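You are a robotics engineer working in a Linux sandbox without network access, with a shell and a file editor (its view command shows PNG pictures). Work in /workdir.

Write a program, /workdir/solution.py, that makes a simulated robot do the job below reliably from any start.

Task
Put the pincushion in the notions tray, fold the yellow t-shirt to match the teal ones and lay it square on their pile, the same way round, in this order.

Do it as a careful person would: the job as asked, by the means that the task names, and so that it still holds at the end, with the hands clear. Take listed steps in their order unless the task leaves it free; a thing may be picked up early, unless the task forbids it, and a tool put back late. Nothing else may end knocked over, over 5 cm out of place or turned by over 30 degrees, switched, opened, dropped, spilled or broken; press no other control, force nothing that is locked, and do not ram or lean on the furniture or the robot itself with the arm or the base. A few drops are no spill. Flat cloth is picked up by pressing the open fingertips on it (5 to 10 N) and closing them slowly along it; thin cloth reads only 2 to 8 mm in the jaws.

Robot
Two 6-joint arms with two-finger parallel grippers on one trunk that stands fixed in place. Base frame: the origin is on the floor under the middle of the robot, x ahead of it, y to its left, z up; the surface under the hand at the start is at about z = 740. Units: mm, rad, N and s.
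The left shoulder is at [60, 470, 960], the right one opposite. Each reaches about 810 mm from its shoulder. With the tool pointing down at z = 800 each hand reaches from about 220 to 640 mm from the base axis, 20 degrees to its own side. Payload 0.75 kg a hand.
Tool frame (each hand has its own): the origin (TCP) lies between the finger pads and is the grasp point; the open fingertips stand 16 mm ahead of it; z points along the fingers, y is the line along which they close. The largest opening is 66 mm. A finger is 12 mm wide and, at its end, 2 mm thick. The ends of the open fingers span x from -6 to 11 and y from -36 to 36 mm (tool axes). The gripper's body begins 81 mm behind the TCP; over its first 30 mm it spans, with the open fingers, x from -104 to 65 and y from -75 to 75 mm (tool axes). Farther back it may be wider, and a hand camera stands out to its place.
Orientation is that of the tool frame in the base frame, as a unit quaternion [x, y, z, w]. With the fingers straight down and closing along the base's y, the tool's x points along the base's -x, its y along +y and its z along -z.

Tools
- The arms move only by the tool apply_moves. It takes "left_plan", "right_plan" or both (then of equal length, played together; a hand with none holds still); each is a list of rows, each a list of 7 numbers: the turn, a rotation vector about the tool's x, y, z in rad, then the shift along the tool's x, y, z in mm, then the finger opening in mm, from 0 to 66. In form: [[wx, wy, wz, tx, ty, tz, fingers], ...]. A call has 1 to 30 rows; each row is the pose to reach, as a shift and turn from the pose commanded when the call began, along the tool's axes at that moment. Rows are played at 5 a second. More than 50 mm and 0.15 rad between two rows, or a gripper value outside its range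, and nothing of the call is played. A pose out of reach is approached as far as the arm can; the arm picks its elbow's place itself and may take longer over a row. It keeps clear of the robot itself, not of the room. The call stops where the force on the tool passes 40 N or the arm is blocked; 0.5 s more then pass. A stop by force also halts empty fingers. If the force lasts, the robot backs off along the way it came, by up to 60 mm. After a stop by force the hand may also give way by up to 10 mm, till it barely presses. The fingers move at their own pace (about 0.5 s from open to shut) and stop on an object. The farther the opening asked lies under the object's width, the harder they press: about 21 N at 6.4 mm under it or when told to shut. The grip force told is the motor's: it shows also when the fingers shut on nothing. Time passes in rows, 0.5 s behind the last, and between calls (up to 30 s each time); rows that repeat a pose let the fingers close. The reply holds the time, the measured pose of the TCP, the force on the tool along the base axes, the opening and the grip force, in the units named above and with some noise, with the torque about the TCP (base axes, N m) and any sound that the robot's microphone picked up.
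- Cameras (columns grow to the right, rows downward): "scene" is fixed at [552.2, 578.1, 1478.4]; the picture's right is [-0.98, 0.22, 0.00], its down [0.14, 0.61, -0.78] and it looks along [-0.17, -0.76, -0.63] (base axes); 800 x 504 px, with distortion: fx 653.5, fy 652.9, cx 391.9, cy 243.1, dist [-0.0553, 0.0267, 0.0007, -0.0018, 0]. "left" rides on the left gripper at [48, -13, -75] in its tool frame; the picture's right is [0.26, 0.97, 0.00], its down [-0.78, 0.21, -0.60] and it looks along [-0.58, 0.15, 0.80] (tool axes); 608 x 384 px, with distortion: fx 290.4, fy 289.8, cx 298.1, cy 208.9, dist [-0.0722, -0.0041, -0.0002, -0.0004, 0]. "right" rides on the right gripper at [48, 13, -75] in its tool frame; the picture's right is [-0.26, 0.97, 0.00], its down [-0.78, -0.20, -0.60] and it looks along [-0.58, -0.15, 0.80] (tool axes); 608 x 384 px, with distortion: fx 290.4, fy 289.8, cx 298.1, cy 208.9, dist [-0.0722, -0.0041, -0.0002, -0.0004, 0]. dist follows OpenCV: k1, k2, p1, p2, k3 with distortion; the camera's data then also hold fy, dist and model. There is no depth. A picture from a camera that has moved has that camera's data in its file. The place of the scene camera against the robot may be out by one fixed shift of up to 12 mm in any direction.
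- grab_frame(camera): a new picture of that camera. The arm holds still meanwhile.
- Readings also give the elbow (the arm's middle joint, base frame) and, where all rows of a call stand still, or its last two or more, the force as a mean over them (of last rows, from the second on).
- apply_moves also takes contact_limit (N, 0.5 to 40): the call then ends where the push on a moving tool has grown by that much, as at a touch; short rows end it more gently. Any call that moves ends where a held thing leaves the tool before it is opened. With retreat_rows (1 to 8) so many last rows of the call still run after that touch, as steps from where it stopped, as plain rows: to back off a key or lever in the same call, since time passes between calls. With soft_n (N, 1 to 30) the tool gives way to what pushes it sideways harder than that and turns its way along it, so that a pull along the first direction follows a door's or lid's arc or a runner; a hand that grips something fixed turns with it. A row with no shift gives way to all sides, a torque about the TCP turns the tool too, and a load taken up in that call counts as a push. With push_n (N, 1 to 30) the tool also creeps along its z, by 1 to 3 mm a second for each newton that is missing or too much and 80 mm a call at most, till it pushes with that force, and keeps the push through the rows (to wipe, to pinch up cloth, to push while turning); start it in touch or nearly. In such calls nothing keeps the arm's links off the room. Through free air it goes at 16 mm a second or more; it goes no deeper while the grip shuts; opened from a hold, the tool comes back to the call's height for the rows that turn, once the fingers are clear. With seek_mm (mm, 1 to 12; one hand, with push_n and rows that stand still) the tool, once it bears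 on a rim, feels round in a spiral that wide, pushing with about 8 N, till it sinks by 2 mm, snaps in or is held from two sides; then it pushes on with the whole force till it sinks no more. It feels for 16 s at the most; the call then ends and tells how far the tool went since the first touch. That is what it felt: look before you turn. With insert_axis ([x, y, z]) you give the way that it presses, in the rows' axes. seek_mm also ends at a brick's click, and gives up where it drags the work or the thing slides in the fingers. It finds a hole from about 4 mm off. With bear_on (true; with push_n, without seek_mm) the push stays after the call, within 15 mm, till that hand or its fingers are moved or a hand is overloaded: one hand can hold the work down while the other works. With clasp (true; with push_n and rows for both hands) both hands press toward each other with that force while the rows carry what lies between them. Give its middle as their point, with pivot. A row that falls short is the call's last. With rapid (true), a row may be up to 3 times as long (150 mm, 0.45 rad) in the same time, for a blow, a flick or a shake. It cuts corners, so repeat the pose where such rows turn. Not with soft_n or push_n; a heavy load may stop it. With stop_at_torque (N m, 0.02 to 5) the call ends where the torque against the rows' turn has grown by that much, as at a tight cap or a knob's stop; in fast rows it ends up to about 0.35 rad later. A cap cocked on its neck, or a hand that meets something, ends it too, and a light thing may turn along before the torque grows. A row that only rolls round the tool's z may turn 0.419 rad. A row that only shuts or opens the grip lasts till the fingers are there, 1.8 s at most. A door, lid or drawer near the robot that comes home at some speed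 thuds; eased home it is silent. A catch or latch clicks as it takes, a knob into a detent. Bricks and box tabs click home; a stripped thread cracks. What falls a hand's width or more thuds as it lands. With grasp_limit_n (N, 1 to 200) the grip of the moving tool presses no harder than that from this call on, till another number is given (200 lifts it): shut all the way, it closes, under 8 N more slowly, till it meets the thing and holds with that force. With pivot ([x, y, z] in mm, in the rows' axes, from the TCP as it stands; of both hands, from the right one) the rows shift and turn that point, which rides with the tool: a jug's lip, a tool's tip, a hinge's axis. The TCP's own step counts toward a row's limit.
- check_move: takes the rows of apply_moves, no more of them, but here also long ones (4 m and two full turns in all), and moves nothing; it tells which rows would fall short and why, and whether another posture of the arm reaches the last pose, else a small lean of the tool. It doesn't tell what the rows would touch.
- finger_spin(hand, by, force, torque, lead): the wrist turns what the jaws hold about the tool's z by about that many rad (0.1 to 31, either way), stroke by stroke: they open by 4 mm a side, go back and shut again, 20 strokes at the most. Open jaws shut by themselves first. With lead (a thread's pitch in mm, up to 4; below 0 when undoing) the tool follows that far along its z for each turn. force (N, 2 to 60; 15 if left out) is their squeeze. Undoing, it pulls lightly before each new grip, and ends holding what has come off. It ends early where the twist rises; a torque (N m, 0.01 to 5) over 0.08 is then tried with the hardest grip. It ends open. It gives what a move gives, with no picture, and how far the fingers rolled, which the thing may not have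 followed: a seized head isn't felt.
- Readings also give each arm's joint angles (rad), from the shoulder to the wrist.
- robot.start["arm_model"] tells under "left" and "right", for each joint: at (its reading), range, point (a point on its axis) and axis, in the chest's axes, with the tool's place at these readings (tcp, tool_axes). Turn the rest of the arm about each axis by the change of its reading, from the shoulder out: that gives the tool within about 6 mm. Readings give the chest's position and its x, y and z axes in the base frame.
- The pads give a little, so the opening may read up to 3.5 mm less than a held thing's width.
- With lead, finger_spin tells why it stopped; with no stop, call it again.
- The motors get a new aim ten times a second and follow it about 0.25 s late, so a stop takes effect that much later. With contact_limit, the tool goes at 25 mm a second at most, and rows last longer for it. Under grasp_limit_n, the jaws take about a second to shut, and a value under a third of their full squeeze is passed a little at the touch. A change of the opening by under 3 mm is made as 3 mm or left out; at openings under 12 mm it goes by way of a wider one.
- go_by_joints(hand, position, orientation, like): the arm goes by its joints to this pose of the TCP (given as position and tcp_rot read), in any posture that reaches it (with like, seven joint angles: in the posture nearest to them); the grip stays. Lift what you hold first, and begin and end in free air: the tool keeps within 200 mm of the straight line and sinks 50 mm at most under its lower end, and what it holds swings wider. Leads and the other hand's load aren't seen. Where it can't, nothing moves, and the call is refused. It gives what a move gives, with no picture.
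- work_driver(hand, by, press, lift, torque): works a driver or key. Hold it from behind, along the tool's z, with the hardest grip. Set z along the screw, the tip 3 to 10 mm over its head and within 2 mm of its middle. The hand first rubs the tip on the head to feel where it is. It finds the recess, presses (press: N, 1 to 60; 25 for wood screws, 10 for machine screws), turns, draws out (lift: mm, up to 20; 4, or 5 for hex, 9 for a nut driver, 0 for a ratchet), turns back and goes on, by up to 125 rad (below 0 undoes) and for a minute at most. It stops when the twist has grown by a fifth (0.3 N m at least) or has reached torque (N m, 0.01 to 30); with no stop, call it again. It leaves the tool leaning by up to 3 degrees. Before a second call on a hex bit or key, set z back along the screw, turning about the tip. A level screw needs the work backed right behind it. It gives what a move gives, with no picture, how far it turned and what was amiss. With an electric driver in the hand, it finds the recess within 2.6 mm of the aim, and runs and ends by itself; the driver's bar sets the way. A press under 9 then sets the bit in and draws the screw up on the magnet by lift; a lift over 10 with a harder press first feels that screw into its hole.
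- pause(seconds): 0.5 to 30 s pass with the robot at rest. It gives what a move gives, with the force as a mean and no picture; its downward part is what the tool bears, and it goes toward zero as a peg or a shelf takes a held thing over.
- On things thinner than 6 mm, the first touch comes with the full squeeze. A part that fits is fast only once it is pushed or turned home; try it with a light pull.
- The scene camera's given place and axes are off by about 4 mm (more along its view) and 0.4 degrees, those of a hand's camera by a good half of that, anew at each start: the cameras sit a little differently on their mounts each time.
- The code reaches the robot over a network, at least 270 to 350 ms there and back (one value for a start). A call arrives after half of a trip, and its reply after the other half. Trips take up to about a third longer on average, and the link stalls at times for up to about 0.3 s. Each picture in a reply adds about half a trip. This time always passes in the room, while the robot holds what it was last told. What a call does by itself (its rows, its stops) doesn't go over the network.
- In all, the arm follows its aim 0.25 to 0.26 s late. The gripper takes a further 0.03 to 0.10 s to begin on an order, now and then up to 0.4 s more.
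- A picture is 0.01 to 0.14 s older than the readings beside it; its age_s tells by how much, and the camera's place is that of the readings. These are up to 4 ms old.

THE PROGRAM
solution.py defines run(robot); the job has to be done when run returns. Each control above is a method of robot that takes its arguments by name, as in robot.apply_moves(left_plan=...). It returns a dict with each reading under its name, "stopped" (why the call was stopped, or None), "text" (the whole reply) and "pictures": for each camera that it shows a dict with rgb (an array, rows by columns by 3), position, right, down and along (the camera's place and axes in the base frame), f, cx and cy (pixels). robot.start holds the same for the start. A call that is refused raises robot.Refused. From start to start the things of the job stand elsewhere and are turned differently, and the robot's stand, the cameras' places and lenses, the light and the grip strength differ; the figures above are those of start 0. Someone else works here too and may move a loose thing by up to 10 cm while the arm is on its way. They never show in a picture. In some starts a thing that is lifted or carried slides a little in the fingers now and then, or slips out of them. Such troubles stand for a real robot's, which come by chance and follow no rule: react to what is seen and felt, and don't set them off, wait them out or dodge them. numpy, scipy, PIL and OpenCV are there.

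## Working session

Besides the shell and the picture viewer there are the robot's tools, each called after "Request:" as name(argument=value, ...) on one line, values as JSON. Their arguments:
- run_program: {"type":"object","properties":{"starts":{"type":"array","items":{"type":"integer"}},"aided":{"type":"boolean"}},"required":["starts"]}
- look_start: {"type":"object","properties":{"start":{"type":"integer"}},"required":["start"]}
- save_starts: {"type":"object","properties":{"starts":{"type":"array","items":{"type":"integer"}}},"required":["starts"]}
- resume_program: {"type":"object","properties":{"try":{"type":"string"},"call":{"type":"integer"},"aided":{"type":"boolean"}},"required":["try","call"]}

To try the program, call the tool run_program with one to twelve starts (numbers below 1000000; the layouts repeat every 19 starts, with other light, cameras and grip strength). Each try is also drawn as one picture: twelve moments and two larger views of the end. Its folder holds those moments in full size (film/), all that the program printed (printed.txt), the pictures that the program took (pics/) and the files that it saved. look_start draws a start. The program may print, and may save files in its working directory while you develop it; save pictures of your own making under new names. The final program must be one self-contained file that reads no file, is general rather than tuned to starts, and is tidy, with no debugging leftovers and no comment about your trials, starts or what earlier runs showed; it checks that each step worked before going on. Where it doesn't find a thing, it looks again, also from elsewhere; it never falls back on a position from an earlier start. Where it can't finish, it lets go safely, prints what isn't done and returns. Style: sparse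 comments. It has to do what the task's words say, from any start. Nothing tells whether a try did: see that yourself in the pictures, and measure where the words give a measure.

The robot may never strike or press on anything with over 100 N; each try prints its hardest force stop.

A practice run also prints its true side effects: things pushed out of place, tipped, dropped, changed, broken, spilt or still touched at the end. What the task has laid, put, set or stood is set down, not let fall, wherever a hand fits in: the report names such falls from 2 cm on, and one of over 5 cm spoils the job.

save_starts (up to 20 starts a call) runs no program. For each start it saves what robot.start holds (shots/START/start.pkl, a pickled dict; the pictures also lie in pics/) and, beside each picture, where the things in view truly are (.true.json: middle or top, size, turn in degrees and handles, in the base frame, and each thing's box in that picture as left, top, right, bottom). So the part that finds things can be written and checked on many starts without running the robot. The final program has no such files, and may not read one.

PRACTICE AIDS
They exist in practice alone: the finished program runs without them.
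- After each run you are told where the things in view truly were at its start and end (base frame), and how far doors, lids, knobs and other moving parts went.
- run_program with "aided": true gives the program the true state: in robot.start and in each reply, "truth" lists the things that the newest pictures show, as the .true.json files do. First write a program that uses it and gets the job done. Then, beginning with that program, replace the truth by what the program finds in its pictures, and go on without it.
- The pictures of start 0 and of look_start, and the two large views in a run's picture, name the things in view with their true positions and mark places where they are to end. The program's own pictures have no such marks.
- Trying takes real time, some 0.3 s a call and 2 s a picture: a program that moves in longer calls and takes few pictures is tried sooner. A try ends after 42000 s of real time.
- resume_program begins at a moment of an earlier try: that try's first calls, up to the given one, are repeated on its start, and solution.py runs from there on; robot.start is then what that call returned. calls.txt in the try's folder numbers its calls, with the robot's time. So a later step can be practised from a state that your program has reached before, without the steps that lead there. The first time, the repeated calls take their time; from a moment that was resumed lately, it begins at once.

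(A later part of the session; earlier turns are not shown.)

```bash
cd /workdir && cat src/a_geom.py src/b_view.py src/c_rig.py
```

```text
"""Pincushion into the tray, then spread, fold and stack the yellow t-shirt."""
from itertools import permutations

import cv2
import numpy as np
from scipy import ndimage, optimize
from scipy.spatial.transform import Rotation

HANDS = ("left", "right")
SIGN = {"left": 1.0, "right": -1.0}
SHOULDER = {hand: np.array([60.0, 470.0 * SIGN[hand], 960.0]) for hand in HANDS}
UPPER_ARM, FOREARM, WRIST = 305.85, 300.0, 199.75
FINGERTIP = 16.0
GRIPPER_CORNERS = np.array([(x, y, -81 - FINGERTIP) for x, y in ((65, 25), (65, -25), (15, 75), (15, -75),
                                                                 (-104, 45), (-104, -45))])
OPEN = 66.0
TABLE = 740.0
UP = np.array([0.0, 0.0, 1.0])


class Failed(Exception):
    """A step can't be done."""


# ---------------------------------------------------------------- geometry

def norm(v):
    return np.linalg.norm(v, axis=-1)


def unit(v):
    return v / np.maximum(norm(v), 1e-9)[..., None]


def dot(a, b):
    return (a * b).sum(axis=-1)


def turn(rotvec):
    return Rotation.from_rotvec(rotvec).as_matrix()


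def rotvec(R):
    return Rotation.from_matrix(R).as_rotvec()


def heading(v):
    return float(np.degrees(np.arctan2(v[1], v[0])))


def toward(degrees):
    return np.array([np.cos(np.radians(degrees)), np.sin(np.radians(degrees))])


def wrap(degrees, period=360.0):
    return (degrees + period / 2) % period - period / 2


def left_of(v):
    return np.array([-v[1], v[0]])


def at(xy, height=0.0):
    return np.array([xy[0], xy[1], TABLE + height])


def tool(yaw, lean=(0.0, 0.0)):
    """Fingers down with the camera facing yaw, then their tips swung along the vector lean (degrees)."""
    lean = np.radians(lean)
    swing = np.stack([lean[..., 1], -lean[..., 0], 0 * lean[..., 0]], axis=-1)
    return turn(swing) @ turn(np.radians(yaw) * UP) @ np.diag([-1.0, 1.0, -1.0])


def outward(hand, point):
    return unit(np.asarray(point)[:2] - SHOULDER[hand][:2])


def joint_lines(hand, p, R):
    """Directions of the six joint axes at a tool pose, and a point on each."""
    wrist = p - WRIST * R[..., 2]
    shoulder = SHOULDER[hand] + 0 * wrist
    span = norm(wrist - shoulder)[..., None]
    ahead = unit(wrist - shoulder)
    side = unit(np.cross(UP, ahead))
    cos_bend = np.clip((span ** 2 + UPPER_ARM ** 2 - FOREARM ** 2) / (2 * span * UPPER_ARM), -1, 1)
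    elbow = shoulder + UPPER_ARM * (cos_bend * ahead + np.sqrt(1 - cos_bend ** 2) * np.cross(ahead, side))
    forearm = unit(wrist - elbow)
    axes = [UP + 0 * side, side, side, forearm, unit(np.cross(forearm, R[..., 2])), R[..., 2]]
    return np.array(axes), np.array([shoulder, shoulder, elbow, wrist, wrist, wrist])


def joint_shift(lines, offsets):
    """The rigid motion (Q, t) of the tool when the joints turn by the offsets."""
    Q, t = np.eye(3), np.zeros(3)
    for step, point in zip(turn(lines[0] * offsets[:, None]), lines[1]):
        Q, t = Q @ step, t + Q @ (point - step @ point)
    return Q, t


def joint_steps(hand, start, end):
    """The joints' turns in degrees between two nearby tool poses."""
    axes, points = joint_lines(hand, *end)
    jacobian = np.vstack([np.cross(axes, end[0] - points).T, axes.T])
    return np.degrees(np.linalg.lstsq(jacobian, np.r_[end[0] - start[0], rotvec(end[1] @ start[1].T)], rcond=None)[0])


def joint_lag(hand, p, R, sense):
    """How far weight and friction leave the joints off their command, when they last moved in that sense."""
    axes, points = joint_lines(hand, p, R)
    load = dot(np.cross(UP, points[3] + 50 * R[:, 2] - points), axes) / 300
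    sag = np.array([0, -0.27, 0.28, 0, 0, 0]) + np.array([0, 0.9, 0.27, 3.6, 1.9, 0]) * load
    friction = np.array([0.25, 0.47 * abs(load[1]), 0.58, 0.17, 0.2, 0.37])
    return np.radians(sag - friction * sense)


def gripper_corners(tip, R):
    return tip + np.swapaxes(R @ GRIPPER_CORNERS.T, -1, -2)


def reachable(hand, tip, R):
    """Whether the fingertips get there well inside the joint limits, clear of table and base plate."""
    axes, points = joint_lines(hand, tip - FINGERTIP * R[..., 2], R)
    span = norm(points[3] - points[0])
    pitch = np.arccos(np.clip(dot(axes[3], axes[5]), -1, 1))
    roll = np.degrees(np.arctan2(dot(np.cross(axes[4], R[..., 1]), axes[5]), dot(axes[4], R[..., 1])))
    upright = wrap(heading(outward(hand, tip)) - np.degrees(np.arctan2(-R[..., 1, 0], -R[..., 0, 0])))
    corners = gripper_corners(tip, R)
    clear = (corners[..., 2] > TABLE + 4) & ((corners[..., 0] > 188) | (corners[..., 2] > 888))
    return ((span > 170) & (span < 590) & (pitch > 0.25) & (pitch < 2.08) & clear.all(axis=-1)
            & (dot(axes[4], axes[1]) > 0.1) & (np.abs(upright + wrap(roll - upright)) < 165))


def least_lean(hand, tip, yaw, lean, direction):
    """The lean, changed as little as possible along direction so that the arm reaches; else None."""
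    extra = np.array(sorted(range(-30, 95), key=abs), float)
    leans = lean + extra[:, None] * direction
    good = reachable(hand, tip, tool(yaw, leans))
    return leans[np.argmax(good)] if good.any() else None


# ---------------------------------------------------------------- pictures

# Where the open fingers stand in a hand camera's picture, with a margin.
FINGERS = {
    "left": [[(0, 132), (130, 114), (219, 110), (220, 156), (104, 384), (0, 384)],
             [(386, 158), (402, 156), (608, 256), (608, 384), (410, 384), (381, 196)]],
    "right": [[(608, 122), (470, 106), (382, 103), (381, 150), (503, 384), (608, 384)],
              [(215, 152), (199, 150), (0, 256), (0, 384), (190, 384), (220, 190)]],
}


class View:
    """A hand camera's picture, white-balanced on the table top."""

    def __init__(self, hand, picture, p, R):
        self.hand, self.R = hand, R
        self.lines = joint_lines(hand, p, R)
        self.read_place = np.array(picture["position"], float)
        self.read_axes = np.array([picture[k] for k in ("right", "down", "along")], float).T
        self.place, self.axes = self.read_place, self.read_axes
        self.K = np.array([[picture["f"], 0, picture["cx"]],
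                           [0, picture.get("fy", picture["f"]), picture["cy"]], [0, 0, 1]])
        self.dist = np.array(picture.get("dist", np.zeros(5)), float)
        rgb = np.asarray(picture["rgb"], np.float32)
        fingers = np.zeros(rgb.shape[:2], np.uint8)
        for outline in FINGERS[hand]:
            cv2.fillPoly(fingers, [np.array(outline)], 1)
        self.clear = fingers == 0
        pixels = cv2.blur(rgb, (5, 5))[self.clear][::7]
        least = pixels.min(axis=1)
        white = pixels[least >= 0.85 * np.percentile(least, 97)]
        self.rgb = rgb / np.maximum(np.median(white, axis=0), 1)

    def correct(self, error):
        """Place the camera by an arm's errors: six joint offsets, the mount's turn and shift."""
        Q, t = joint_shift(self.lines, error[:6])
        self.axes = Q @ turn(self.R @ error[6:9]) @ self.read_axes
        self.place = Q @ (self.read_place + self.R @ error[9:12]) + t
        return self

    def project(self, points):
        q = (np.asarray(points, float) - self.place) @ self.axes
        x, y = (q[..., i] / np.maximum(q[..., 2], 1e-6) for i in (0, 1))
        k1, k2, p1, p2, _ = self.dist
        r2 = np.minimum(x * x + y * y, 2.5)
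        gain = 1 + k1 * r2 + k2 * r2 * r2
        u = x * gain + 2 * p1 * x * y + p2 * (r2 + 2 * x * x)
        v = y * gain + 2 * p2 * x * y + p1 * (r2 + 2 * y * y)
        uv = np.stack([u, v], axis=-1) * np.diag(self.K)[:2] + self.K[:2, 2]
        return np.where(r2[..., None] < 2.5, uv, -100.0)

    def rays(self, pixels):
        pixels = np.array(pixels, float).reshape(-1, 1, 2)
        xy = cv2.undistortPointsIter(pixels, self.K, self.dist, None, None, (3, 30, 1e-8))[:, 0]
        return np.column_stack([xy, np.ones(len(xy))])

    def ground(self, rays, height=0.0):
        rays = rays @ self.axes.T
        reach = (self.place[2] - TABLE - height) / np.maximum(-rays[..., 2:], 1e-3)
        return self.place[:2] + rays[..., :2] * reach

    def table_borders(self):
        """Straight borders of the white top, as pairs of rays with the top on their left."""
        rgb = cv2.undistort(self.rgb, self.K, self.dist)
        clear = cv2.undistort(self.clear.astype(np.float32), self.K, self.dist) > 0.99
        soft = cv2.blur(rgb, (3, 3))
        white = (soft.min(axis=2) > 0.78 * soft.max(axis=2)) & (soft.min(axis=2) > 0.35) & clear
        blue = np.clip(200 * rgb[..., 2], 0, 255).astype(np.uint8)
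        found = cv2.createLineSegmentDetector().detect(blue)[0]
        borders = []
        for a, b in ([] if found is None else found.reshape(-1, 2, 2).astype(float)):
            if norm(b - a) < 35:
                continue
            along, normal = np.linspace(a, b, 12), left_of(unit(b - a))

            def beside(image, offset):
                return ndimage.map_coordinates(image, (along + offset * normal).T[::-1], order=0).mean()

            if beside(blue, 3) > beside(blue, -3):
                a, b, normal = b, a, -normal
            if min(beside(white, -4), beside(white, -10)) > 0.7 and beside(clear, 3) > 0.7:
                borders.append((np.array([a, b]) - self.K[:2, 2]) / np.diag(self.K)[:2])
        return np.concatenate([np.reshape(borders, (-1, 2, 2)), np.ones((len(borders), 2, 1))], axis=2)


# ---------------------------------------------------------------- calibration

ERROR_SPREAD = np.r_[np.radians([2, 0.7, 0.7, 4, 3, 3]), np.radians([0.25] * 3), [1.5] * 3]
SIDE_AXIS = np.array([0, 0, 1, 1])
SIDE_SIGN = np.array([-1.0, 1.0, -1.0, 1.0])


def calibrate(views):
    """Fit both arms' errors so that all views show the same rectangular table top.

    Returns the errors, the top's sides (near, far, right, left) and the pixels of border that agree."""
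    borders = [view.table_borders() for view in views]
    lengths = [norm(b[:, 1] - b[:, 0]) * view.K[0, 0] for view, b in zip(views, borders)]

    def place(x):
        errors = dict(zip(HANDS, x[:24].reshape(2, 12) * ERROR_SPREAD))
        for view in views:
            view.correct(errors[view.hand])
        return errors

    def classify():
        kinds, offsets = [], []
        for view, b in zip(views, borders):
            ends = view.ground(b)
            run = ends[:, 1] - ends[:, 0]
            bearing = np.degrees(np.arctan2(-run[:, 0], run[:, 1]))
            off = np.abs(wrap(bearing[:, None] - np.array([180, 0, -90, 90])))
            kind = off.argmin(axis=1)
            offsets.append(ends.mean(axis=1)[np.arange(len(b)), SIDE_AXIS[kind]])
            kinds.append(np.where(off.min(axis=1) < 16, kind, -1))
        return kinds, offsets

    def misses(x, kinds, directions_only):
        place(x)
        out = []
        for view, b, kind in zip(views, borders, kinds):
            rays = b @ view.axes.T / norm(b)[..., None]
            axis, row = SIDE_AXIS[kind], np.arange(len(b))
            if directions_only:
                miss = np.cross(rays[:, 0], rays[:, 1])[row, 1 - axis][:, None] * [0.5, -0.5]
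            else:
                normal = np.zeros((len(b), 3))
                normal[row, axis] = view.place[2] - TABLE
                normal[:, 2] = x[24 + kind] - view.place[axis]
                miss = np.einsum("nkj,nj->nk", rays, normal / norm(normal)[:, None])
            out.append(np.where(kind[:, None] >= 0, miss * view.K[0, 0], 100.0))
        return np.concatenate(out)

    def refine(x, kinds, directions_only, tolerance):
        for _ in range(3):
            miss = misses(x, kinds, directions_only)
            trust = 1 / (1 + (miss ** 2).mean(axis=1) / tolerance ** 2)
            weight = trust * np.sqrt(np.concatenate(lengths) / 100) / max(tolerance, 0.6)

            def cost(y):
                return np.r_[(misses(y, kinds, directions_only) * weight[:, None]).ravel(), y[:24]]

            now = cost(x)
            J = np.array([cost(x + step) - now for step in 1e-3 * np.eye(28)]).T / 1e-3
            x = x - np.linalg.solve(J.T @ J + 1e-6 * np.eye(28), J.T @ now)
        return x

    x = np.zeros(28)
    place(x)
    for tolerance in (6, 3, 1.5):
        x = refine(x, classify()[0], True, tolerance)
    kinds, offsets = classify()
    kind, offset, length = map(np.concatenate, (kinds, offsets, lengths))
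    for side in range(4):
        out, weight = SIDE_SIGN[side] * offset[kind == side], length[kind == side]
        if not len(out):
            return None
        support = (np.abs(out[:, None] - out) < 30) @ weight
        outermost = out[support > 0.3 * support.max()].max()
        x[24 + side] = SIDE_SIGN[side] * out[np.argmax(support * (out > outermost - 80))]
    for tolerance in (12, 6, 3, 1.5, 0.8):
        x = refine(x, classify()[0], False, tolerance)
    good = np.abs(misses(x, classify()[0], False)).max(axis=1) < 1.5
    owner = np.concatenate([[view.hand] * len(b) for view, b in zip(views, borders)])
    return place(x), x[24:], min(length[good & (owner == hand)].sum() for hand in HANDS)


# ---------------------------------------------------------------- arms

def way(tip=None, yaw=None, lean=None, opening=None, step=45.0):
    """A waypoint of the fingertips, with the mm a row toward it.

    What is left out stays, but a new place is taken upright."""
    if lean is None and tip is not None:
        lean = (0.0, 0.0)
    parts = zip((tip, yaw, lean, opening, step), (3, 1, 2, 1, 1))
    return np.concatenate([np.full(n, np.nan if part is None else part, float) for part, n in parts])


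def blend(a, b, n):
    return [{hand: a[hand] + (b[hand] - a[hand]) * k / n for hand in a} for k in range(1, n + 1)]


class Rig:
    """Moves the fingertips in true coordinates. An aim is tip (3), yaw, lean (2) and opening."""

    def __init__(self, robot):
        self.robot, self.last = robot, robot.start
        self.error = {hand: np.zeros(12) for hand in HANDS}
        self.shelf = np.array([400.0, 300.0])
        self.sent, self.aim, self.sense, self.unsure = {}, {}, {}, set()
        for hand in HANDS:
            self.adopt(hand, self.opening(hand))

    def reading(self, hand):
        return (np.array(self.last[hand + "_position"], float),
                Rotation.from_quat(self.last[hand + "_tcp_rot"]).as_matrix())

    def shifted(self, hand, p, R, offsets):
        Q, t = joint_shift(joint_lines(hand, p, R), offsets)
        return Q @ p + t, Q @ R

    def pose(self, hand):
        p, R = self.shifted(hand, *self.reading(hand), self.error[hand][:6])
        return p + FINGERTIP * R[:, 2], R

    def tip(self, hand):
        return self.pose(hand)[0]

    def opening(self, hand):
        return self.last[hand + "_opening"]

    def adopt(self, hand, opening):
        """Take the measured pose as the commanded one, which it is only roughly."""
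        self.sent[hand], self.sense[hand] = self.reading(hand), np.zeros(6)
        self.unsure.add(hand)
        tip, R = self.pose(hand)
        lean = np.degrees(np.arccos(np.clip(-R[2, 2], -1, 1))) * unit(R[:2, 2])
        upright = tool(0.0, lean) @ np.diag([-1.0, 1.0, -1.0])
        yaw, near = heading(-upright.T @ R[:, 0]), heading(outward(hand, tip))
        self.aim[hand] = way(tip, near + wrap(yaw - near), lean, min(opening, OPEN))[:7]

    def command(self, hand, aim):
        R = tool(aim[3], aim[4:6])
        return self.shifted(hand, aim[:3] - FINGERTIP * R[:, 2], R, -self.error[hand][:6])

    def into_shelf(self, aim):
        """How far the hand would stand in the shelves at the table's left side."""
        R = tool(aim[3], aim[4:6])
        wrist = aim[:3] - (WRIST + FINGERTIP) * R[:, 2]
        points = np.vstack([gripper_corners(aim[:3], R), aim[:3] + 20, wrist + 45])[:, :2] - self.shelf
        return np.minimum(points[:, 1], 2 * points[:, 0] + 40).max()

    def within_reach(self, hand, aim):
        """The aim, leaned as far as needed and, at the very limit, drawn a little toward the shoulder."""
        out = outward(hand, aim)
        for short in range(0, 90, 5):
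            tip = aim[:3] - short * np.append(out, 0)
            tip[0] += short * 2 * (aim[0] < 300)
            lean = least_lean(hand, tip, aim[3], aim[4:6], out)
            if lean is not None:
                found = np.r_[tip, aim[3], lean, aim[6]]
                found[1] -= max(self.into_shelf(found), 0)
                return found
        raise Failed(f"the {hand} hand can't reach {aim[:3].round()}")

    def rows_between(self, a, b, step):
        need = 1.0
        for hand in a:
            (p, R), (q, S) = self.command(hand, a[hand]), self.command(hand, b[hand])
            need = max(need, norm(q - p) / step, norm(rotvec(R.T @ S)) / 0.12)
        return int(np.ceil(need - 1e-6))

    def plan(self, ways):
        rows = [{hand: self.aim[hand] for hand in ways}]
        for k in range(max(map(len, ways.values()))):
            start = rows[-1]
            wanted = {hand: w[k] if k < len(w) else way() for hand, w in ways.items()}
            goal = {hand: self.within_reach(hand, np.where(np.isnan(w[:7]), start[hand], w[:7]))
                    for hand, w in wanted.items()}
            for row in blend(start, goal, self.rows_between(start, goal, min(w[7] for w in wanted.values()))):
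                row = {hand: self.within_reach(hand, aim) for hand, aim in row.items()}
                rows += blend(rows[-1], row, self.rows_between(rows[-1], row, 48))
        return rows[1:]

    def lead(self, hand, aim):
        """The command that makes the soft joints come to rest at the aim."""
        pose = self.command(hand, aim)
        steps = joint_steps(hand, self.command(hand, self.aim[hand]), pose)
        self.aim[hand], self.sense[hand] = aim, np.clip(self.sense[hand] + steps / 0.2, -1, 1)
        return self.shifted(hand, *pose, -joint_lag(hand, *pose, self.sense[hand]))

    def move(self, ways, **options):
        """Take each hand through its waypoints, both in step. Returns why it stopped, or None."""
        rows = self.plan(ways)
        while rows:
            origin, before = dict(self.sent), {hand: self.aim[hand][6] for hand in ways}
            played = [{hand: np.r_[np.zeros(6), before[hand]] for hand in ways}]
            while rows and len(played) < 29:
                row = {}
                for hand, aim in rows.pop(0).items():
                    (p, R), (q, S) = origin[hand], self.lead(hand, aim)
                    row[hand] = np.r_[rotvec(R.T @ S), R.T @ (q - p), np.clip(aim[6], 0, OPEN)]
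                    self.sent[hand] = q, S
                jumps = np.array([row[hand] - played[-1][hand] for hand in ways])
                parts = max(norm(jumps[:, :3]).max() / 0.145, norm(jumps[:, 3:6]).max() / 49.5)
                played += blend(played[-1], row, int(parts) + 1)
                if max(norm(row[hand][:3]) for hand in ways) > 2.6:
                    break
            plans = {hand + "_plan": [row[hand].tolist() for row in played[1:]] for hand in ways}
            self.last = self.robot.apply_moves(**plans, **options)
            stop = self.last["stopped"] or next((key for key in self.last if "approached" in key), None)
            if stop:
                for hand in ways:
                    kept = all(row[hand][6] == before[hand] for row in played)
                    self.adopt(hand, before[hand] if kept else self.opening(hand))
                return stop
        return None

    def settle(self, hand):
        """After a stop, go to the aim by the joints: that tells exactly what pose is commanded."""
        if hand in self.unsure:
            p, R = self.lead(hand, self.within_reach(hand, self.aim[hand]))
            self.last = self.robot.go_by_joints(hand=hand, position=p.tolist(),
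                                                orientation=Rotation.from_matrix(R).as_quat().tolist(),
                                                like=list(self.last[hand + "_joint angles"]))
            self.sent[hand] = p, R
            self.unsure.discard(hand)

    def view(self, hand):
        picture = self.robot.grab_frame(camera=hand)["pictures"][hand]
        return View(hand, picture, *self.reading(hand)).correct(self.error[hand])
```

```bash
cd /workdir && cat src/d_map.py src/e_shirt.py
```

```text
# ---------------------------------------------------------------- maps of the table

CELL = 2.0
ORIGIN = np.array([100.0, -820.0])
GRID = ORIGIN + CELL * np.stack(np.meshgrid(np.arange(440), np.arange(640)), axis=-1)


def is_yellow(r, g, b):
    return (b < 0.66 * g) & (g > 0.55 * r) & (g < 1.05 * r) & (r > 0.15)


def is_red(r, g, b):
    return (g < 0.58 * r) & (b > 0.6 * g) & (r > 0.15)


def is_teal(r, g, b):
    return (g > 1.22 * r) & (b > 1.22 * r) & (g > 0.12)


def is_wood(r, g, b):
    return (b > 0.56 * g) & (b < 0.83 * g) & (g > 0.66 * r) & (g < 0.95 * r) & (r > 0.3)


def top_down(view, height, grid=GRID):
    """The view as a map at that height over the table, and where it shows anything."""
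    points = np.concatenate([grid, np.full(grid.shape[:2] + (1,), TABLE + height)], axis=-1)
    u, v = np.moveaxis(view.project(points).astype(np.float32), -1, 0)
    seen = cv2.remap(view.clear.astype(np.float32), u, v, cv2.INTER_LINEAR) > 0.99
    return cv2.remap(view.rgb, u, v, cv2.INTER_LINEAR), seen


def footprint(views, colour, height):
    """Where every view that sees a place shows the colour, and where any view sees."""
    agreed, known = np.ones(GRID.shape[:2], bool), np.zeros(GRID.shape[:2], bool)
    for view in views:
        rgb, seen = top_down(view, height)
        match = colour(*np.moveaxis(cv2.GaussianBlur(rgb, (0, 0), 0.6), -1, 0))
        seen &= match | ~grow(rgb.max(axis=2) < 0.28, 4)
        agreed &= match | ~seen
        known |= seen
    return agreed & known, known


def seam_map(views, colour, height):
    """Thin dark lines on cloth of that colour."""
    seams = np.zeros(GRID.shape[:2], np.float32)
    for view in views:
        rgb, seen = top_down(view, height)
        shade = np.log(rgb[..., 1] + 0.05)
        inside = grow(seen & colour(*np.moveaxis(rgb, -1, 0)), -6)
        ridge = cv2.GaussianBlur(shade, (0, 0), 3.0) - cv2.GaussianBlur(shade, (0, 0), 0.9)
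        seams = np.maximum(seams, np.where(inside, ridge, 0))
    return seams


def grow(mask, mm):
    size = 2 * int(round(abs(mm) / CELL)) + 1
    operation = cv2.dilate if mm > 0 else cv2.erode
    return operation(mask.astype(np.uint8), cv2.getStructuringElement(cv2.MORPH_ELLIPSE, (size, size))) > 0


def blobs(mask):
    """The mask's separate parts without their holes, largest first."""
    labels, count = ndimage.label(ndimage.binary_fill_holes(mask))
    sizes = np.bincount(labels.ravel())[1:]
    return [labels == k + 1 for k in np.argsort(-sizes)[:min(count, 6)]]


def area(mask):
    return mask.sum() * CELL ** 2


def depth_in(mask):
    return cv2.distanceTransform(mask.astype(np.uint8), cv2.DIST_L2, 5) * CELL


def lookup(image, points):
    index = (np.asarray(points, float) - ORIGIN) / CELL
    flat = ndimage.map_coordinates(image.astype(np.float32), index.reshape(-1, 2).T[::-1], order=1)
    return flat.reshape(index.shape[:-1])


def outline(mask):
    contours, _ = cv2.findContours(mask.astype(np.uint8), cv2.RETR_EXTERNAL, cv2.CHAIN_APPROX_NONE)
    return ORIGIN + CELL * max(contours, key=cv2.contourArea)[:, 0]


def filled(polygon):
    mask = np.zeros(GRID.shape[:2], np.uint8)
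    return cv2.fillPoly(mask, [np.round((polygon - ORIGIN) / CELL).astype(np.int32)], 1) > 0


def in_full_view(mask, known):
    rim = grow(mask, 10) & ~grow(mask, 6)
    return known[rim].mean() > 0.9


class Box:
    """A rectangle on the table; its axis runs along its length."""

    def __init__(self, centre, axis, length=0.0, width=0.0):
        self.centre, self.axis, self.length, self.width = np.array(centre, float), axis, length, width

    @classmethod
    def around(cls, mask, near=None):
        centre, (a, b), angle = cv2.minAreaRect(GRID[mask].astype(np.float32))
        axis = toward(angle)
        if (b > a) if near is None else (abs(axis @ near) < 0.707):
            axis, a, b = left_of(axis), b, a
        return cls(centre, axis if near is None or axis @ near > 0 else -axis, a, b)

    def point(self, along, across=0.0):
        return self.centre + np.multiply.outer(along, self.axis) + np.multiply.outer(across, left_of(self.axis))

    def local(self, points):
        return (points - self.centre) @ np.array([self.axis, left_of(self.axis)]).T

    def mask(self, margin=0.0):
        return (np.abs(self.local(GRID)) < np.array([self.length, self.width]) / 2 + margin).all(axis=-1)


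CUSHION_SIZE, CUSHION_HEIGHT = 53.0, 33.0
TRAY_FLOOR, TRAY_RIM = 5.0, 22.0
PILE_HEIGHT = 22.0


def find_cushion(views, top, floor=0.0):
    red, known = footprint(views, is_red, floor + CUSHION_HEIGHT / 2)
    for part in blobs(grow(grow(red & top, 4), -4)):
        hull = filled(cv2.convexHull(GRID[part].astype(np.float32))[:, 0])
        box = Box.around(hull)
        if 0.65 * CUSHION_SIZE < box.width and box.length < 1.45 * CUSHION_SIZE and area(part) > 0.7 * area(hull):
            return GRID[hull].mean(axis=0), in_full_view(hull, known)
    return None, False


def find_tray(views, top):
    wood, known = footprint(views, is_wood, TRAY_RIM - 4)
    for part in blobs(grow(grow(grow(grow(wood & top, -2), 2), 6), -6)):
        box = Box.around(part)
        if 120 < box.length < 210 and 70 < box.width < 145:
            return box, in_full_view(box.mask(), known)
    return None, False


def free_spot(views, tray):
    """The place in the tray farthest from its rim and from what lies in it."""
    wood, known = footprint(views, is_wood, TRAY_RIM - 4)
    room = depth_in(tray.mask(-4) & (grow(grow(wood, 6), -6) | ~known))
    return GRID[room > room.max() - 3].mean(axis=0)


def find_pile(views, top):
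    """The top teal shirt, with the box's axis pointing to its collar."""
    teal, known = footprint(views, is_teal, PILE_HEIGHT - 4)
    parts = blobs(grow(grow(teal & top, -4), 4))
    if not parts or area(parts[0]) < 15000:
        return None, False
    seams = seam_map(views, is_teal, PILE_HEIGHT)
    box = Box.around(parts[0])
    ends = [box.axis, -box.axis, left_of(box.axis), -left_of(box.axis)]
    collar = max(ends, key=lambda end: (seams[Box(box.centre + 58 * end, end, 50, 80).mask()] ** 2).mean())
    return Box.around(parts[0], near=collar), in_full_view(parts[0], known)


# ---------------------------------------------------------------- the shirt's shape

# Points on the flat shirt's outline, along and across it from the middle of its top edge.
NECKLINE = [(u, side * v) for u, v in ((0, 0), (3, 25), (7, 45), (-5, 65)) for side in (1, -1)]
SHOULDER_SEAM = [(-18, 85), (-32, 105)]
SIDE_SEAM = [(u, 140) for u in range(-200, -321, -20)]
HEM_WIDTH, SHIRT_LENGTH = 285.0, 385.0


def flank(hand):
    return [(u, SIGN[hand] * v) for u, v in SHOULDER_SEAM + SIDE_SEAM]


class Shirt:
    """The yellow cloth as some views show it."""

    def __init__(self, mask, views):
        self.mask, self.views = mask, views
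        self.rim = outline(mask)
        self.depth = depth_in(mask) - depth_in(~mask)
        disc = cv2.getStructuringElement(cv2.MORPH_ELLIPSE, (25, 25)).astype(np.float32)
        self.bluntness = lookup(cv2.filter2D(mask.astype(np.float32), -1, disc / disc.sum()), self.rim)

    def inset(self, point, depth):
        near = self.mask & (norm(GRID - point) < 40)
        return point + depth * unit(GRID[near].mean(axis=0) - point)

    def tip(self):
        """The point that sticks out farthest from the bulk."""
        bulk = grow(grow(self.mask, -44), 44)
        out = lookup(depth_in(~bulk), self.rim) if bulk.any() else norm(self.rim - self.rim.mean(axis=0))
        return self.rim[np.argmax(out + 0.1 * self.rim[:, 1])]

    def ends(self):
        apart = norm(self.rim[:, None] - self.rim)
        return self.rim[list(np.unravel_index(apart.argmax(), apart.shape))]

    def corners(self):
        sharpest = ndimage.minimum_filter1d(self.bluntness, 31, mode="wrap")
        return self.rim[(self.bluntness == sharpest) & (self.bluntness < 0.42)]

    def trailing_pair(self, held):
        """After a lay: the corner that hung lowest, and the held point that is its like."""
        line = Box(np.mean(held, axis=0), unit(held[1] - held[0]))
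        behind = line.local(self.rim)[:, 1] * np.sign(line.local(GRID[self.mask])[:, 1].mean())
        lowest = self.rim[np.argmax(behind - 200 * self.bluntness)]
        mate = max(held, key=lambda point: norm(point - lowest))
        near = norm(self.rim - mate) < 60
        if not near.any():
            return None
        return lowest, self.rim[near][np.argmax(norm(self.rim[near] - lowest))]

    def hems(self):
        """Straight edges as long as the hem with square corners, as (stitching seen, corner, corner)."""
        seams = seam_map(self.views, is_yellow, 3)
        for a, b in permutations(self.corners(), 2):
            edge, length = Box((a + b) / 2, unit(b - a)), norm(b - a)
            if not 0.78 * HEM_WIDTH < length < 1.1 * HEM_WIDTH:
                continue
            along = length * np.linspace(-0.42, 0.42, 30)
            off = lookup(self.depth, edge.point(along))
            behind = lookup(self.mask, edge.point(along[:, None], np.arange(25, 80, 10)))
            beside = lookup(self.mask, edge.point(np.array([[-1], [1]]) * (length / 2 + 38), np.arange(0, 60, 10)))
            if np.abs(off).max() < 20 and behind.mean() > 0.95 and beside.mean() < 0.1:
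                stitching = lookup(seams, edge.point(along[:, None], np.arange(7, 17, 2) - off[:, None]))
                yield np.median(stitching.max(axis=1)), a, b

    def fit(self, points, frame):
        """The frame near the given one that brings the points onto the outline, and how far they miss it."""
        along, across = np.array(points, float).T

        def moved(x):
            return Box(frame.centre + x[:2], toward(heading(frame.axis) + x[2] / 3))

        fit = optimize.least_squares(lambda x: lookup(self.depth, moved(x).point(along, across)), np.zeros(3),
                                     loss="soft_l1", f_scale=5, diff_step=None, x_scale=10, max_nfev=25)
        return moved(fit.x), np.sqrt((fit.fun ** 2).mean())

    def flat(self):
        """The frame at the collar if the shirt lies spread out, else None."""
        if area(self.mask) < 0.8 * HEM_WIDTH * SHIRT_LENGTH:
            return None
        middle, points = GRID[self.mask].mean(axis=0), NECKLINE + flank("left") + flank("right")
        frame, miss = min((self.fit(points, Box(middle + 175 * toward(angle), toward(angle)))
                           for angle in range(0, 360, 30)), key=lambda found: found[1])
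        body = lookup(self.mask, frame.point(np.arange(-325, -55, 10)[:, None], np.arange(-115, 116, 10)))
        return frame if miss < 9 and body.mean() > 0.985 else None

    def span(self, frame, along, reach=6.0):
        """The right and left bounds at places along the frame."""
        rim = frame.local(self.rim)
        cuts = [rim[np.abs(rim[:, 0] - u) < reach, 1] for u in along]
        return np.array([(cut.min(), cut.max()) if len(cut) else (0, 0) for cut in cuts])

    def squared(self, frame, along):
        """The frame turned and shifted to the middle between both long edges, and the widths there."""
        bounds = self.span(frame, along)
        slope, shift = np.polyfit(along, bounds.mean(axis=1), 1)
        return Box(frame.point(0, shift), unit(frame.axis + slope * left_of(frame.axis))), np.diff(bounds)[:, 0]

    def extent(self, frame):
        """Rows of the least and the greatest local coordinates."""
        rim = frame.local(self.rim)
        return np.array([rim.min(axis=0), rim.max(axis=0)])

    def neck_band(self, frame, height=3.0):
        """How clearly the front's deep neck band shows."""
        across = np.arange(-26, 27, 2)
        arcs = np.arange(-50, -25, 2)[:, None] + across ** 2 / 85
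        return np.median(lookup(seam_map(self.views, is_yellow, height), frame.point(arcs, across)), axis=1).max()
```

```bash
cd /workdir && cat src/f_job.py
```

```text
# ---------------------------------------------------------------- the job

# Fingertip place, yaw and lean toward that yaw, for pictures of the table's borders.
SURVEY = {
    "left": [((290, 190, 1065), 0, -20), ((440, 150, 985), 10, 20), ((360, 170, 1095), -70, 5),
             ((330, 60, 950), -115, -15), ((290, -10, 965), -40, 0)],
    "right": [((320, -400, 1095), 30, -15), ((460, -330, 1135), -30, 15), ((300, -410, 985), -40, -20),
              ((330, -400, 1015), 80, -25), ((310, -120, 1055), 110, -20), ((410, -60, 965), 70, 25)],
}
OVERLOOK = {"left": way((329, 178, 1137), -3, (-18, -11), OPEN), "right": way((345, -142, 1150), -19, (-19, 21), OPEN)}
ASIDE = {hand: way((260, 260 * SIGN[hand], 1100), -30 * SIGN[hand], None, OPEN) for hand in HANDS}
PRESS = 10.0
CLEAR = 135.0
FOLD, TOP_HALF, EDGE_GRIP = 82.0, 194.0, 54.0
SIDE_GRIP = -55.0
SIDE_PATH = [(40, 90), (125, 180), (140, 148), (80, 45), (45, 22), (0, 11)]
HEM_PATH = [(50, 80), (145, 138), (20, 135), (-70, 50), (-110, 20)]


def other(hand):
    return HANDS[hand == "left"]


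class Job:
    def __init__(self, robot):
        self.rig = Rig(robot)
        self.pile = self.tray = None

    def survey(self):
        rig = self.rig
        rig.move({hand: [ASIDE[hand]] for hand in HANDS})
        for hand in HANDS:
            rig.settle(hand)
        views = []
        for hand in HANDS:
            for tip, yaw, lean in SURVEY[hand]:
                rig.move({hand: [way(tip, yaw, lean * toward(yaw))]})
                views.append(rig.view(hand))
            rig.move({hand: [ASIDE[hand]]})
        views += self.overlook()
        fit = calibrate(views)
        if fit is None or fit[2] < 500:
            raise Failed("the table's borders were not found")
        self.set_table(*fit[:2])
        self.cushion = find_cushion(views, self.top)[0]
        self.tray = find_tray(views, self.top)[0]
        self.pile = find_pile(views, self.top)[0]
        return views

    def set_table(self, errors, sides):
        near, far, right, left = self.sides = sides
        self.rig.error, self.rig.shelf = errors, np.array([near + 270, left])
        self.top = ((GRID > [near + 3, right + 8]) & (GRID < [far - 8, left - 2])).all(axis=-1)

    def rise(self, hand, height):
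        aim = self.rig.aim[hand]
        return way((*aim[:2], max(aim[2], TABLE + height)), lean=aim[4:6])

    def overlook(self):
        self.rig.move({hand: [self.rise(hand, 70), OVERLOOK[hand]] for hand in HANDS})
        for hand in HANDS:
            self.rig.settle(hand)
        return [self.rig.view(hand) for hand in HANDS]

    def look_at(self, hand, xy, height, yaw=None):
        """A picture with the place in the clear part of the view, just ahead of the fingers."""
        yaw = heading(outward(hand, xy)) if yaw is None else yaw
        lean = -12 * toward(yaw)
        for back in np.arange(0.0, 200.0, 10.0):
            tip = at(xy - (0.3 * height + back) * toward(yaw), height)
            tip[0] = max(tip[0], 230.0)
            found = least_lean(hand, tip, yaw, lean, outward(hand, tip))
            if found is not None and norm(found - lean) < 12 + back / 5:
                break
        self.rig.move({hand: [self.rise(hand, CLEAR), way(tip, yaw, lean, OPEN)]})
        return self.rig.view(hand)

    def miss(self, hand):
        """How far the fingertips have stopped from their aim, sideways."""
        return np.clip(self.rig.tip(hand) - self.rig.aim[hand][:3], -9, 9) * [1, 1, 0]

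    # ------------------------------------------------------------ pincushion

    def cushion_lean(self, hand, xy):
        out = outward(hand, xy)
        return least_lean(hand, at(xy, 4), heading(out), np.zeros(2), out)

    def take_cushion(self, hand):
        rig = self.rig
        for _ in range(4):
            xy, lean = self.cushion, self.cushion_lean(hand, self.cushion)
            if lean is None:
                return False
            yaw = heading(outward(hand, xy))
            along = tool(yaw, lean)[:, 2]
            grip = at(xy, CUSHION_HEIGHT / 2) + 11 * along
            over = grip - 75 * along
            rig.move({hand: [self.rise(hand, CLEAR), way(at(over, CLEAR), yaw, lean, OPEN), way(over, yaw, lean)]})
            self.cushion = find_cushion([rig.view(hand)], self.top)[0]
            if self.cushion is None:
                return False
            if norm(self.cushion - xy) < 12:
                break
        grip[:2] += self.cushion - xy
        rig.move({hand: [way(grip - 40 * along, yaw, lean, step=20), way(grip, yaw, lean, step=8), way(opening=30)]})
        self.grip_height = rig.tip(hand)[2] - TABLE
        if rig.opening(hand) > 38:
            return True
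        rig.move({hand: [way(opening=OPEN), self.rise(hand, CLEAR)]})
        return False

    def set_cushion(self, hand, xy, floor):
        rig = self.rig
        out = outward(hand, xy)
        goal = at(xy, floor + self.grip_height - 1)
        lean = least_lean(hand, goal, heading(out), min(norm(rig.aim[hand][4:6]), 20) * out, out)
        goal += 11 * tool(heading(out), lean)[:, 2] * [1, 1, 0]
        if rig.move({hand: [self.rise(hand, CLEAR), way(at(goal, CLEAR), heading(out), lean), way(goal + 35 * UP, lean=lean)]}):
            return
        off = np.clip(rig.tip(hand) - rig.aim[hand][:3], -8, 8)
        rig.move({hand: [way(goal - off, lean=lean, step=7)]})
        rig.move({hand: [way(opening=64), way(goal - off + 40 * UP, lean=lean, step=20)]})

    def relay_spot(self, views):
        taken = footprint(views, is_yellow, 10)[0] | self.pile.mask() | self.tray.mask()
        free = grow(self.top, -35) & ~grow(taken & self.top, 62) & (GRID[..., 0] > 285)
        strain = np.maximum(norm(GRID - SHOULDER["right"][:2]), norm(GRID - SHOULDER["left"][:2]) - 20)
        return GRID[free][np.argmin(strain[free])]

    def put_cushion_away(self):
        rig = self.rig
        for _ in range(7):
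            views = self.overlook()
            self.cushion = find_cushion(views, self.top)[0]
            if self.cushion is None or norm(self.cushion - self.tray.centre) < 150:
                views = [self.look_at("right", self.tray.centre, 230)]
                self.tray = find_tray(views, self.top)[0] or self.tray
                self.cushion = find_cushion(views, self.top, TRAY_FLOOR)[0]
                if self.cushion is None:
                    continue
                if lookup(self.tray.mask(-22), self.cushion) > 0.5:
                    return
            lean = self.cushion_lean("right", self.cushion)
            hand = "right" if lean is not None and norm(lean) <= 32 else "left"
            rig.move({other(hand): [ASIDE[other(hand)]]})
            if hand == "left":
                spot, floor = self.relay_spot(views), 0.0
            else:
                seen = [self.look_at("right", self.tray.centre, 230)]
                self.tray = find_tray(seen, self.top)[0] or self.tray
                spot, floor = free_spot(seen, self.tray), TRAY_FLOOR
            if self.take_cushion(hand):
                self.set_cushion(hand, spot, floor)
        raise Failed("the pincushion is not in the tray")

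    # ------------------------------------------------------------ handling cloth

    def see_shirt(self):
        views = self.overlook()
        yellow = footprint(views, is_yellow, 5)[0]
        parts = blobs(grow(grow(yellow & self.top & ~self.tray.mask(5), -2), 2))
        if not parts or area(parts[0]) < 8000:
            raise Failed("the yellow t-shirt was not found")
        return Shirt(parts[0], views)

    def free_right(self, x_from, x_to):
        """The right bound of the free table between two distances from the robot."""
        taken = (self.pile.mask(6) | self.tray.mask()) & (GRID[..., 0] > x_from) & (GRID[..., 0] < x_to)
        return GRID[taken][:, 1].max() if taken.any() else self.sides[2]

    def grip(self, hand, xy, yaw=None, opening=30.0):
        """A pose with both fingertips on the cloth, turned from yaw only as far as reach demands; else None."""
        away = heading(outward(hand, xy))
        yaw = away if yaw is None else yaw
        for share in np.linspace(0, 1, 9):
            facing = yaw + share * wrap(away - yaw)
            lean = least_lean(hand, at(xy), facing, np.zeros(2), toward(facing))
            if lean is not None and norm(lean) < 24 + 24 * share:
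                return way(at(xy), facing, lean, opening)
        return None

    def holding(self, hand):
        return self.rig.aim[hand][6] < 1 and 0.8 < self.rig.opening(hand) < 20

    def pinch(self, grips, clear=60.0):
        """Press the open fingertips down and shut them along the cloth. Lets go unless all hold."""
        def pose(hand, height, step, gap=1.0):
            grip = grips[hand]
            shift = np.append(0.5 * min(height, 0) * outward(hand, grip), height)
            return way(grip[:3] + shift, grip[3], grip[4:6], gap * grip[6], step)

        if any(grip is None for grip in grips.values()):
            return False
        over = {hand: [self.rise(hand, clear), pose(hand, clear, 45), pose(hand, 22, 20)] for hand in grips}
        shut = {hand: [pose(hand, -PRESS, 5)] + [pose(hand, 0.4 * k - PRESS, 5, gap)
                                                 for k, gap in enumerate((1, 0.8, 0.6, 0.4, 0, 0, 0))]
                for hand in grips}
        if not self.rig.move(over) and not self.rig.move(shut) and all(map(self.holding, grips)):
            return True
        self.release(grips)
        return False

    def release(self, hands, opening=34.0):
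        aims = self.rig.aim
        self.rig.move({hand: [way(aims[hand][:3] + lift * UP, lean=aims[hand][4:6], opening=opening, step=20)
                              for lift in (1, 2, 4, 50)] for hand in hands})

    def carry(self, ways):
        """Move pinched cloth. If that fails, what is still held is laid on the free table."""
        rig = self.rig
        if not rig.move(ways) and all(map(self.holding, ways)):
            return True
        hands = [hand for hand in ways if self.holding(hand)]
        if len(hands) < len(ways):
            self.release([hand for hand in ways if hand not in hands])
        if hands:
            spots = {hand: np.clip(rig.aim[hand][:2], [320, -90], [520, 170]) for hand in hands}
            rig.move({hand: [way((*spots[hand], max(rig.aim[hand][2], TABLE + 30))), way(at(spots[hand], 25))]
                      for hand in hands})
            self.release(hands)
        return False

    # ------------------------------------------------------------ spreading the shirt

    def middle(self):
        """The line down the table on which the shirt is spread."""
        return np.clip(self.free_right(430, 640) + 200, 0, 45)

    def string_out(self, shirt, tip):
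        """Hang the shirt from one point and lay it across the table in a line."""
        point = shirt.inset(tip, 10)
        hand = "left" if self.grip("left", point) is not None else "right"
        if not self.pinch({hand: self.grip(hand, point)}, CLEAR):
            return False
        x = max(self.sides[0] + 130, 370)
        right, left = max(self.free_right(0, x + 120) + 50, -190), min(self.sides[3] - 50, 290)
        start, end = (left, right) if hand == "left" else (right + 40, 190)
        rig = self.rig
        rig.move({other(hand): [ASIDE[other(hand)]]})
        if not self.carry({hand: [self.rise(hand, 120), way(at((x + 20, start), 530)), way(at((x, end), 28))]}):
            return False
        self.release([hand])
        return True

    def shake_out(self, shirt, ends, hem):
        """Hang the shirt taut between two points and lay it down, from the hem toward the robot, else away.

        Returns where the two points were let go, or None."""
        points = dict(zip(HANDS, sorted((shirt.inset(end, 11) for end in ends), key=lambda point: -point[1])))
        apart = norm(points["left"] - points["right"])
        grips = {hand: self.grip(hand, points[hand], -15 * SIGN[hand] if hem else None) for hand in HANDS}
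        if apart < 190 or not self.pinch(grips, 80):
            return None
        gap = HEM_WIDTH - 12 if hem else min(apart + 20, 430)
        near = max(self.sides[0] + 20, 262)
        start, end, high = (near + 410, near, 430) if hem else (290, 590, 380)
        x, y = np.mean(list(points.values()), axis=0)[0], self.middle()

        def pose(hand, x, width, height):
            return way(at((x, y + SIGN[hand] * width / 2), height), -20 * SIGN[hand])

        if not self.carry({hand: [self.rise(hand, 40), pose(hand, x, min(apart, gap) - 20, 200),
                                  pose(hand, (x + start) / 2, gap, high), pose(hand, start, gap, high), way(),
                                  pose(hand, end, gap - 3, 25), pose(hand, end, gap - 12, 13)] for hand in HANDS}):
            return None
        held = [self.rig.tip(hand)[:2] for hand in HANDS]
        self.release(HANDS)
        return held

    def spread(self):
        """Lay the shirt flat, face up, with its collar away from the robot."""
        held, since_line = None, 0
        for _ in range(20):
            shirt = self.see_shirt()
            frame = shirt.flat()
            hem = max(shirt.hems(), key=lambda found: found[0], default=None)
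            since_line += 1
            if frame is not None:
                face_up = self.face_up(shirt, frame)
                if face_up and abs(heading(frame.axis)) < 10 and norm(frame.centre - [645, self.middle()]) < 55:
                    return shirt, frame
                wanted = frame.point(-SHIRT_LENGTH, np.array([1, -1]) * HEM_WIDTH / 2)
                hem = (1, *(shirt.rim[np.argmin(norm(shirt.rim - point))] for point in wanted))
                if face_up != (frame.axis[0] > 0):
                    self.string_out(shirt, max(hem[1:], key=lambda point: point[1]))
                    held, since_line = None, 0
                    continue
            ends = hem[1:] if hem else held and shirt.trailing_pair(held)
            if not ends and norm(np.subtract(*shirt.ends())) > 290:
                ends = tuple(shirt.ends())
            if ends and since_line <= 6:
                held = self.shake_out(shirt, ends, bool(hem))
            else:
                self.string_out(shirt, shirt.tip())
                held, since_line = None, 0
        raise Failed("the t-shirt could not be spread out")

    # ------------------------------------------------------------ folding

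    def tuck_side(self, shirt, frame, side):
        """Lift the shirt along a fold line, so that the side hangs, and lay it down onto that side."""
        sign, yaw = SIGN[side], heading(frame.axis)
        hem = max(shirt.extent(frame)[0, 0] + 22, (283 - frame.point(0, sign * FOLD)[0]) / frame.axis[0])
        places = {side: (SIDE_GRIP, FOLD - 2), other(side): (hem, FOLD - 2)}
        if not self.pinch({hand: self.grip(hand, frame.point(u, sign * v), yaw, 28) for hand, (u, v) in places.items()}):
            return False

        def pose(hand, inward, height):
            u, v = places[hand]
            return way(at(frame.point(u + (3 if hand == side else -3), sign * (v - inward)), height), step=30)

        if self.carry({hand: [self.rise(hand, 12)] + [pose(hand, *step) for step in SIDE_PATH] for hand in HANDS}):
            self.release(HANDS, 30)
        return True

    def tuck_hem(self, shirt, frame):
        """Lift the strip across its middle and lay the collar half over the hem half."""
        line = shirt.extent(frame)[1, 0] - TOP_HALF
        leans = {hand: -24 * SIGN[hand] * left_of(frame.axis) for hand in HANDS}

        def pose(hand, ahead, height, across=56.0):
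            return way(at(frame.point(line + ahead, SIGN[hand] * across), height),
                       heading(frame.axis) + 90 * SIGN[hand], leans[hand], step=30)

        grips = {hand: np.r_[pose(hand, 0, 0, 55)[:6], 40, 45] for hand in HANDS}
        if not self.pinch(grips):
            return False
        if self.carry({hand: [self.rise(hand, 12)] + [pose(hand, *step) for step in HEM_PATH] for hand in HANDS}):
            self.release(HANDS, 40)
        return True

    def fold(self, shirt, frame):
        """Sides and hem under, each step checked. Returns the packet and its frame, or None."""
        self.tuck_side(shirt, frame, "right")
        shirt = self.see_shirt()
        frame, miss = shirt.fit(NECKLINE + flank("left"), frame)
        self.note("side1", shirt, frame, miss, shirt.span(frame, np.arange(-320, -30, 40))[:, 0])
        self.tuck_side(shirt, frame, "left")
        shirt = self.see_shirt()
        frame, widths = shirt.squared(frame, np.arange(-320, -40, 20))
        self.note("strip", shirt, frame, widths, shirt.extent(frame).ravel())
        self.tuck_hem(shirt, frame)
        shirt = self.see_shirt()
        frame = Box(GRID[shirt.mask].mean(axis=0), frame.axis)
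        frame, widths = shirt.squared(frame, np.arange(-60, 51, 10))
        self.note("packet", shirt, frame, widths, shirt.extent(frame).ravel())
        return shirt, frame

    # ------------------------------------------------------------ onto the pile

    def pile_views(self):
        return [self.look_at("right", self.pile.centre, 300, yaw) for yaw in (0, 50)]

    def slide_onto_pile(self, shirt, frame):
        """Pinch the packet's right edge and draw it up onto the pile."""
        pile, (low, high) = self.pile, shirt.extent(frame)
        middle = (low[0] + high[0]) / 2
        right, left = np.median(shirt.span(frame, middle + np.arange(-30, 31, 10)), axis=0)
        point = frame.point(middle - 4, right + EDGE_GRIP - 30)
        if not self.pinch({"right": self.grip("right", point, heading(frame.axis), 60)}):
            return False
        stop = EDGE_GRIP - (left - right) / 2 - 4

        def pose(across, height, step=20, opening=None):
            return way(at(pile.point(-4, across), height), heading(pile.axis), None, opening, step)

        first = point - 35 * left_of(frame.axis)
        lead_in = np.clip(pile.local(first)[1] - 60, 90, 190)
        if self.carry({"right": [self.rise("right", 15), way(at(first, 60), step=15), pose(lead_in, 80), pose(stop, 84),
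                                 pose(stop, 61, 6)]}):
            self.rig.move({"right": [pose(stop - gap / 2, 61 + k, opening=gap)
                                     for k, gap in enumerate((14, 26, 38, 52, 66, 66))] + [pose(stop - 33, 120)]})
        return True
```

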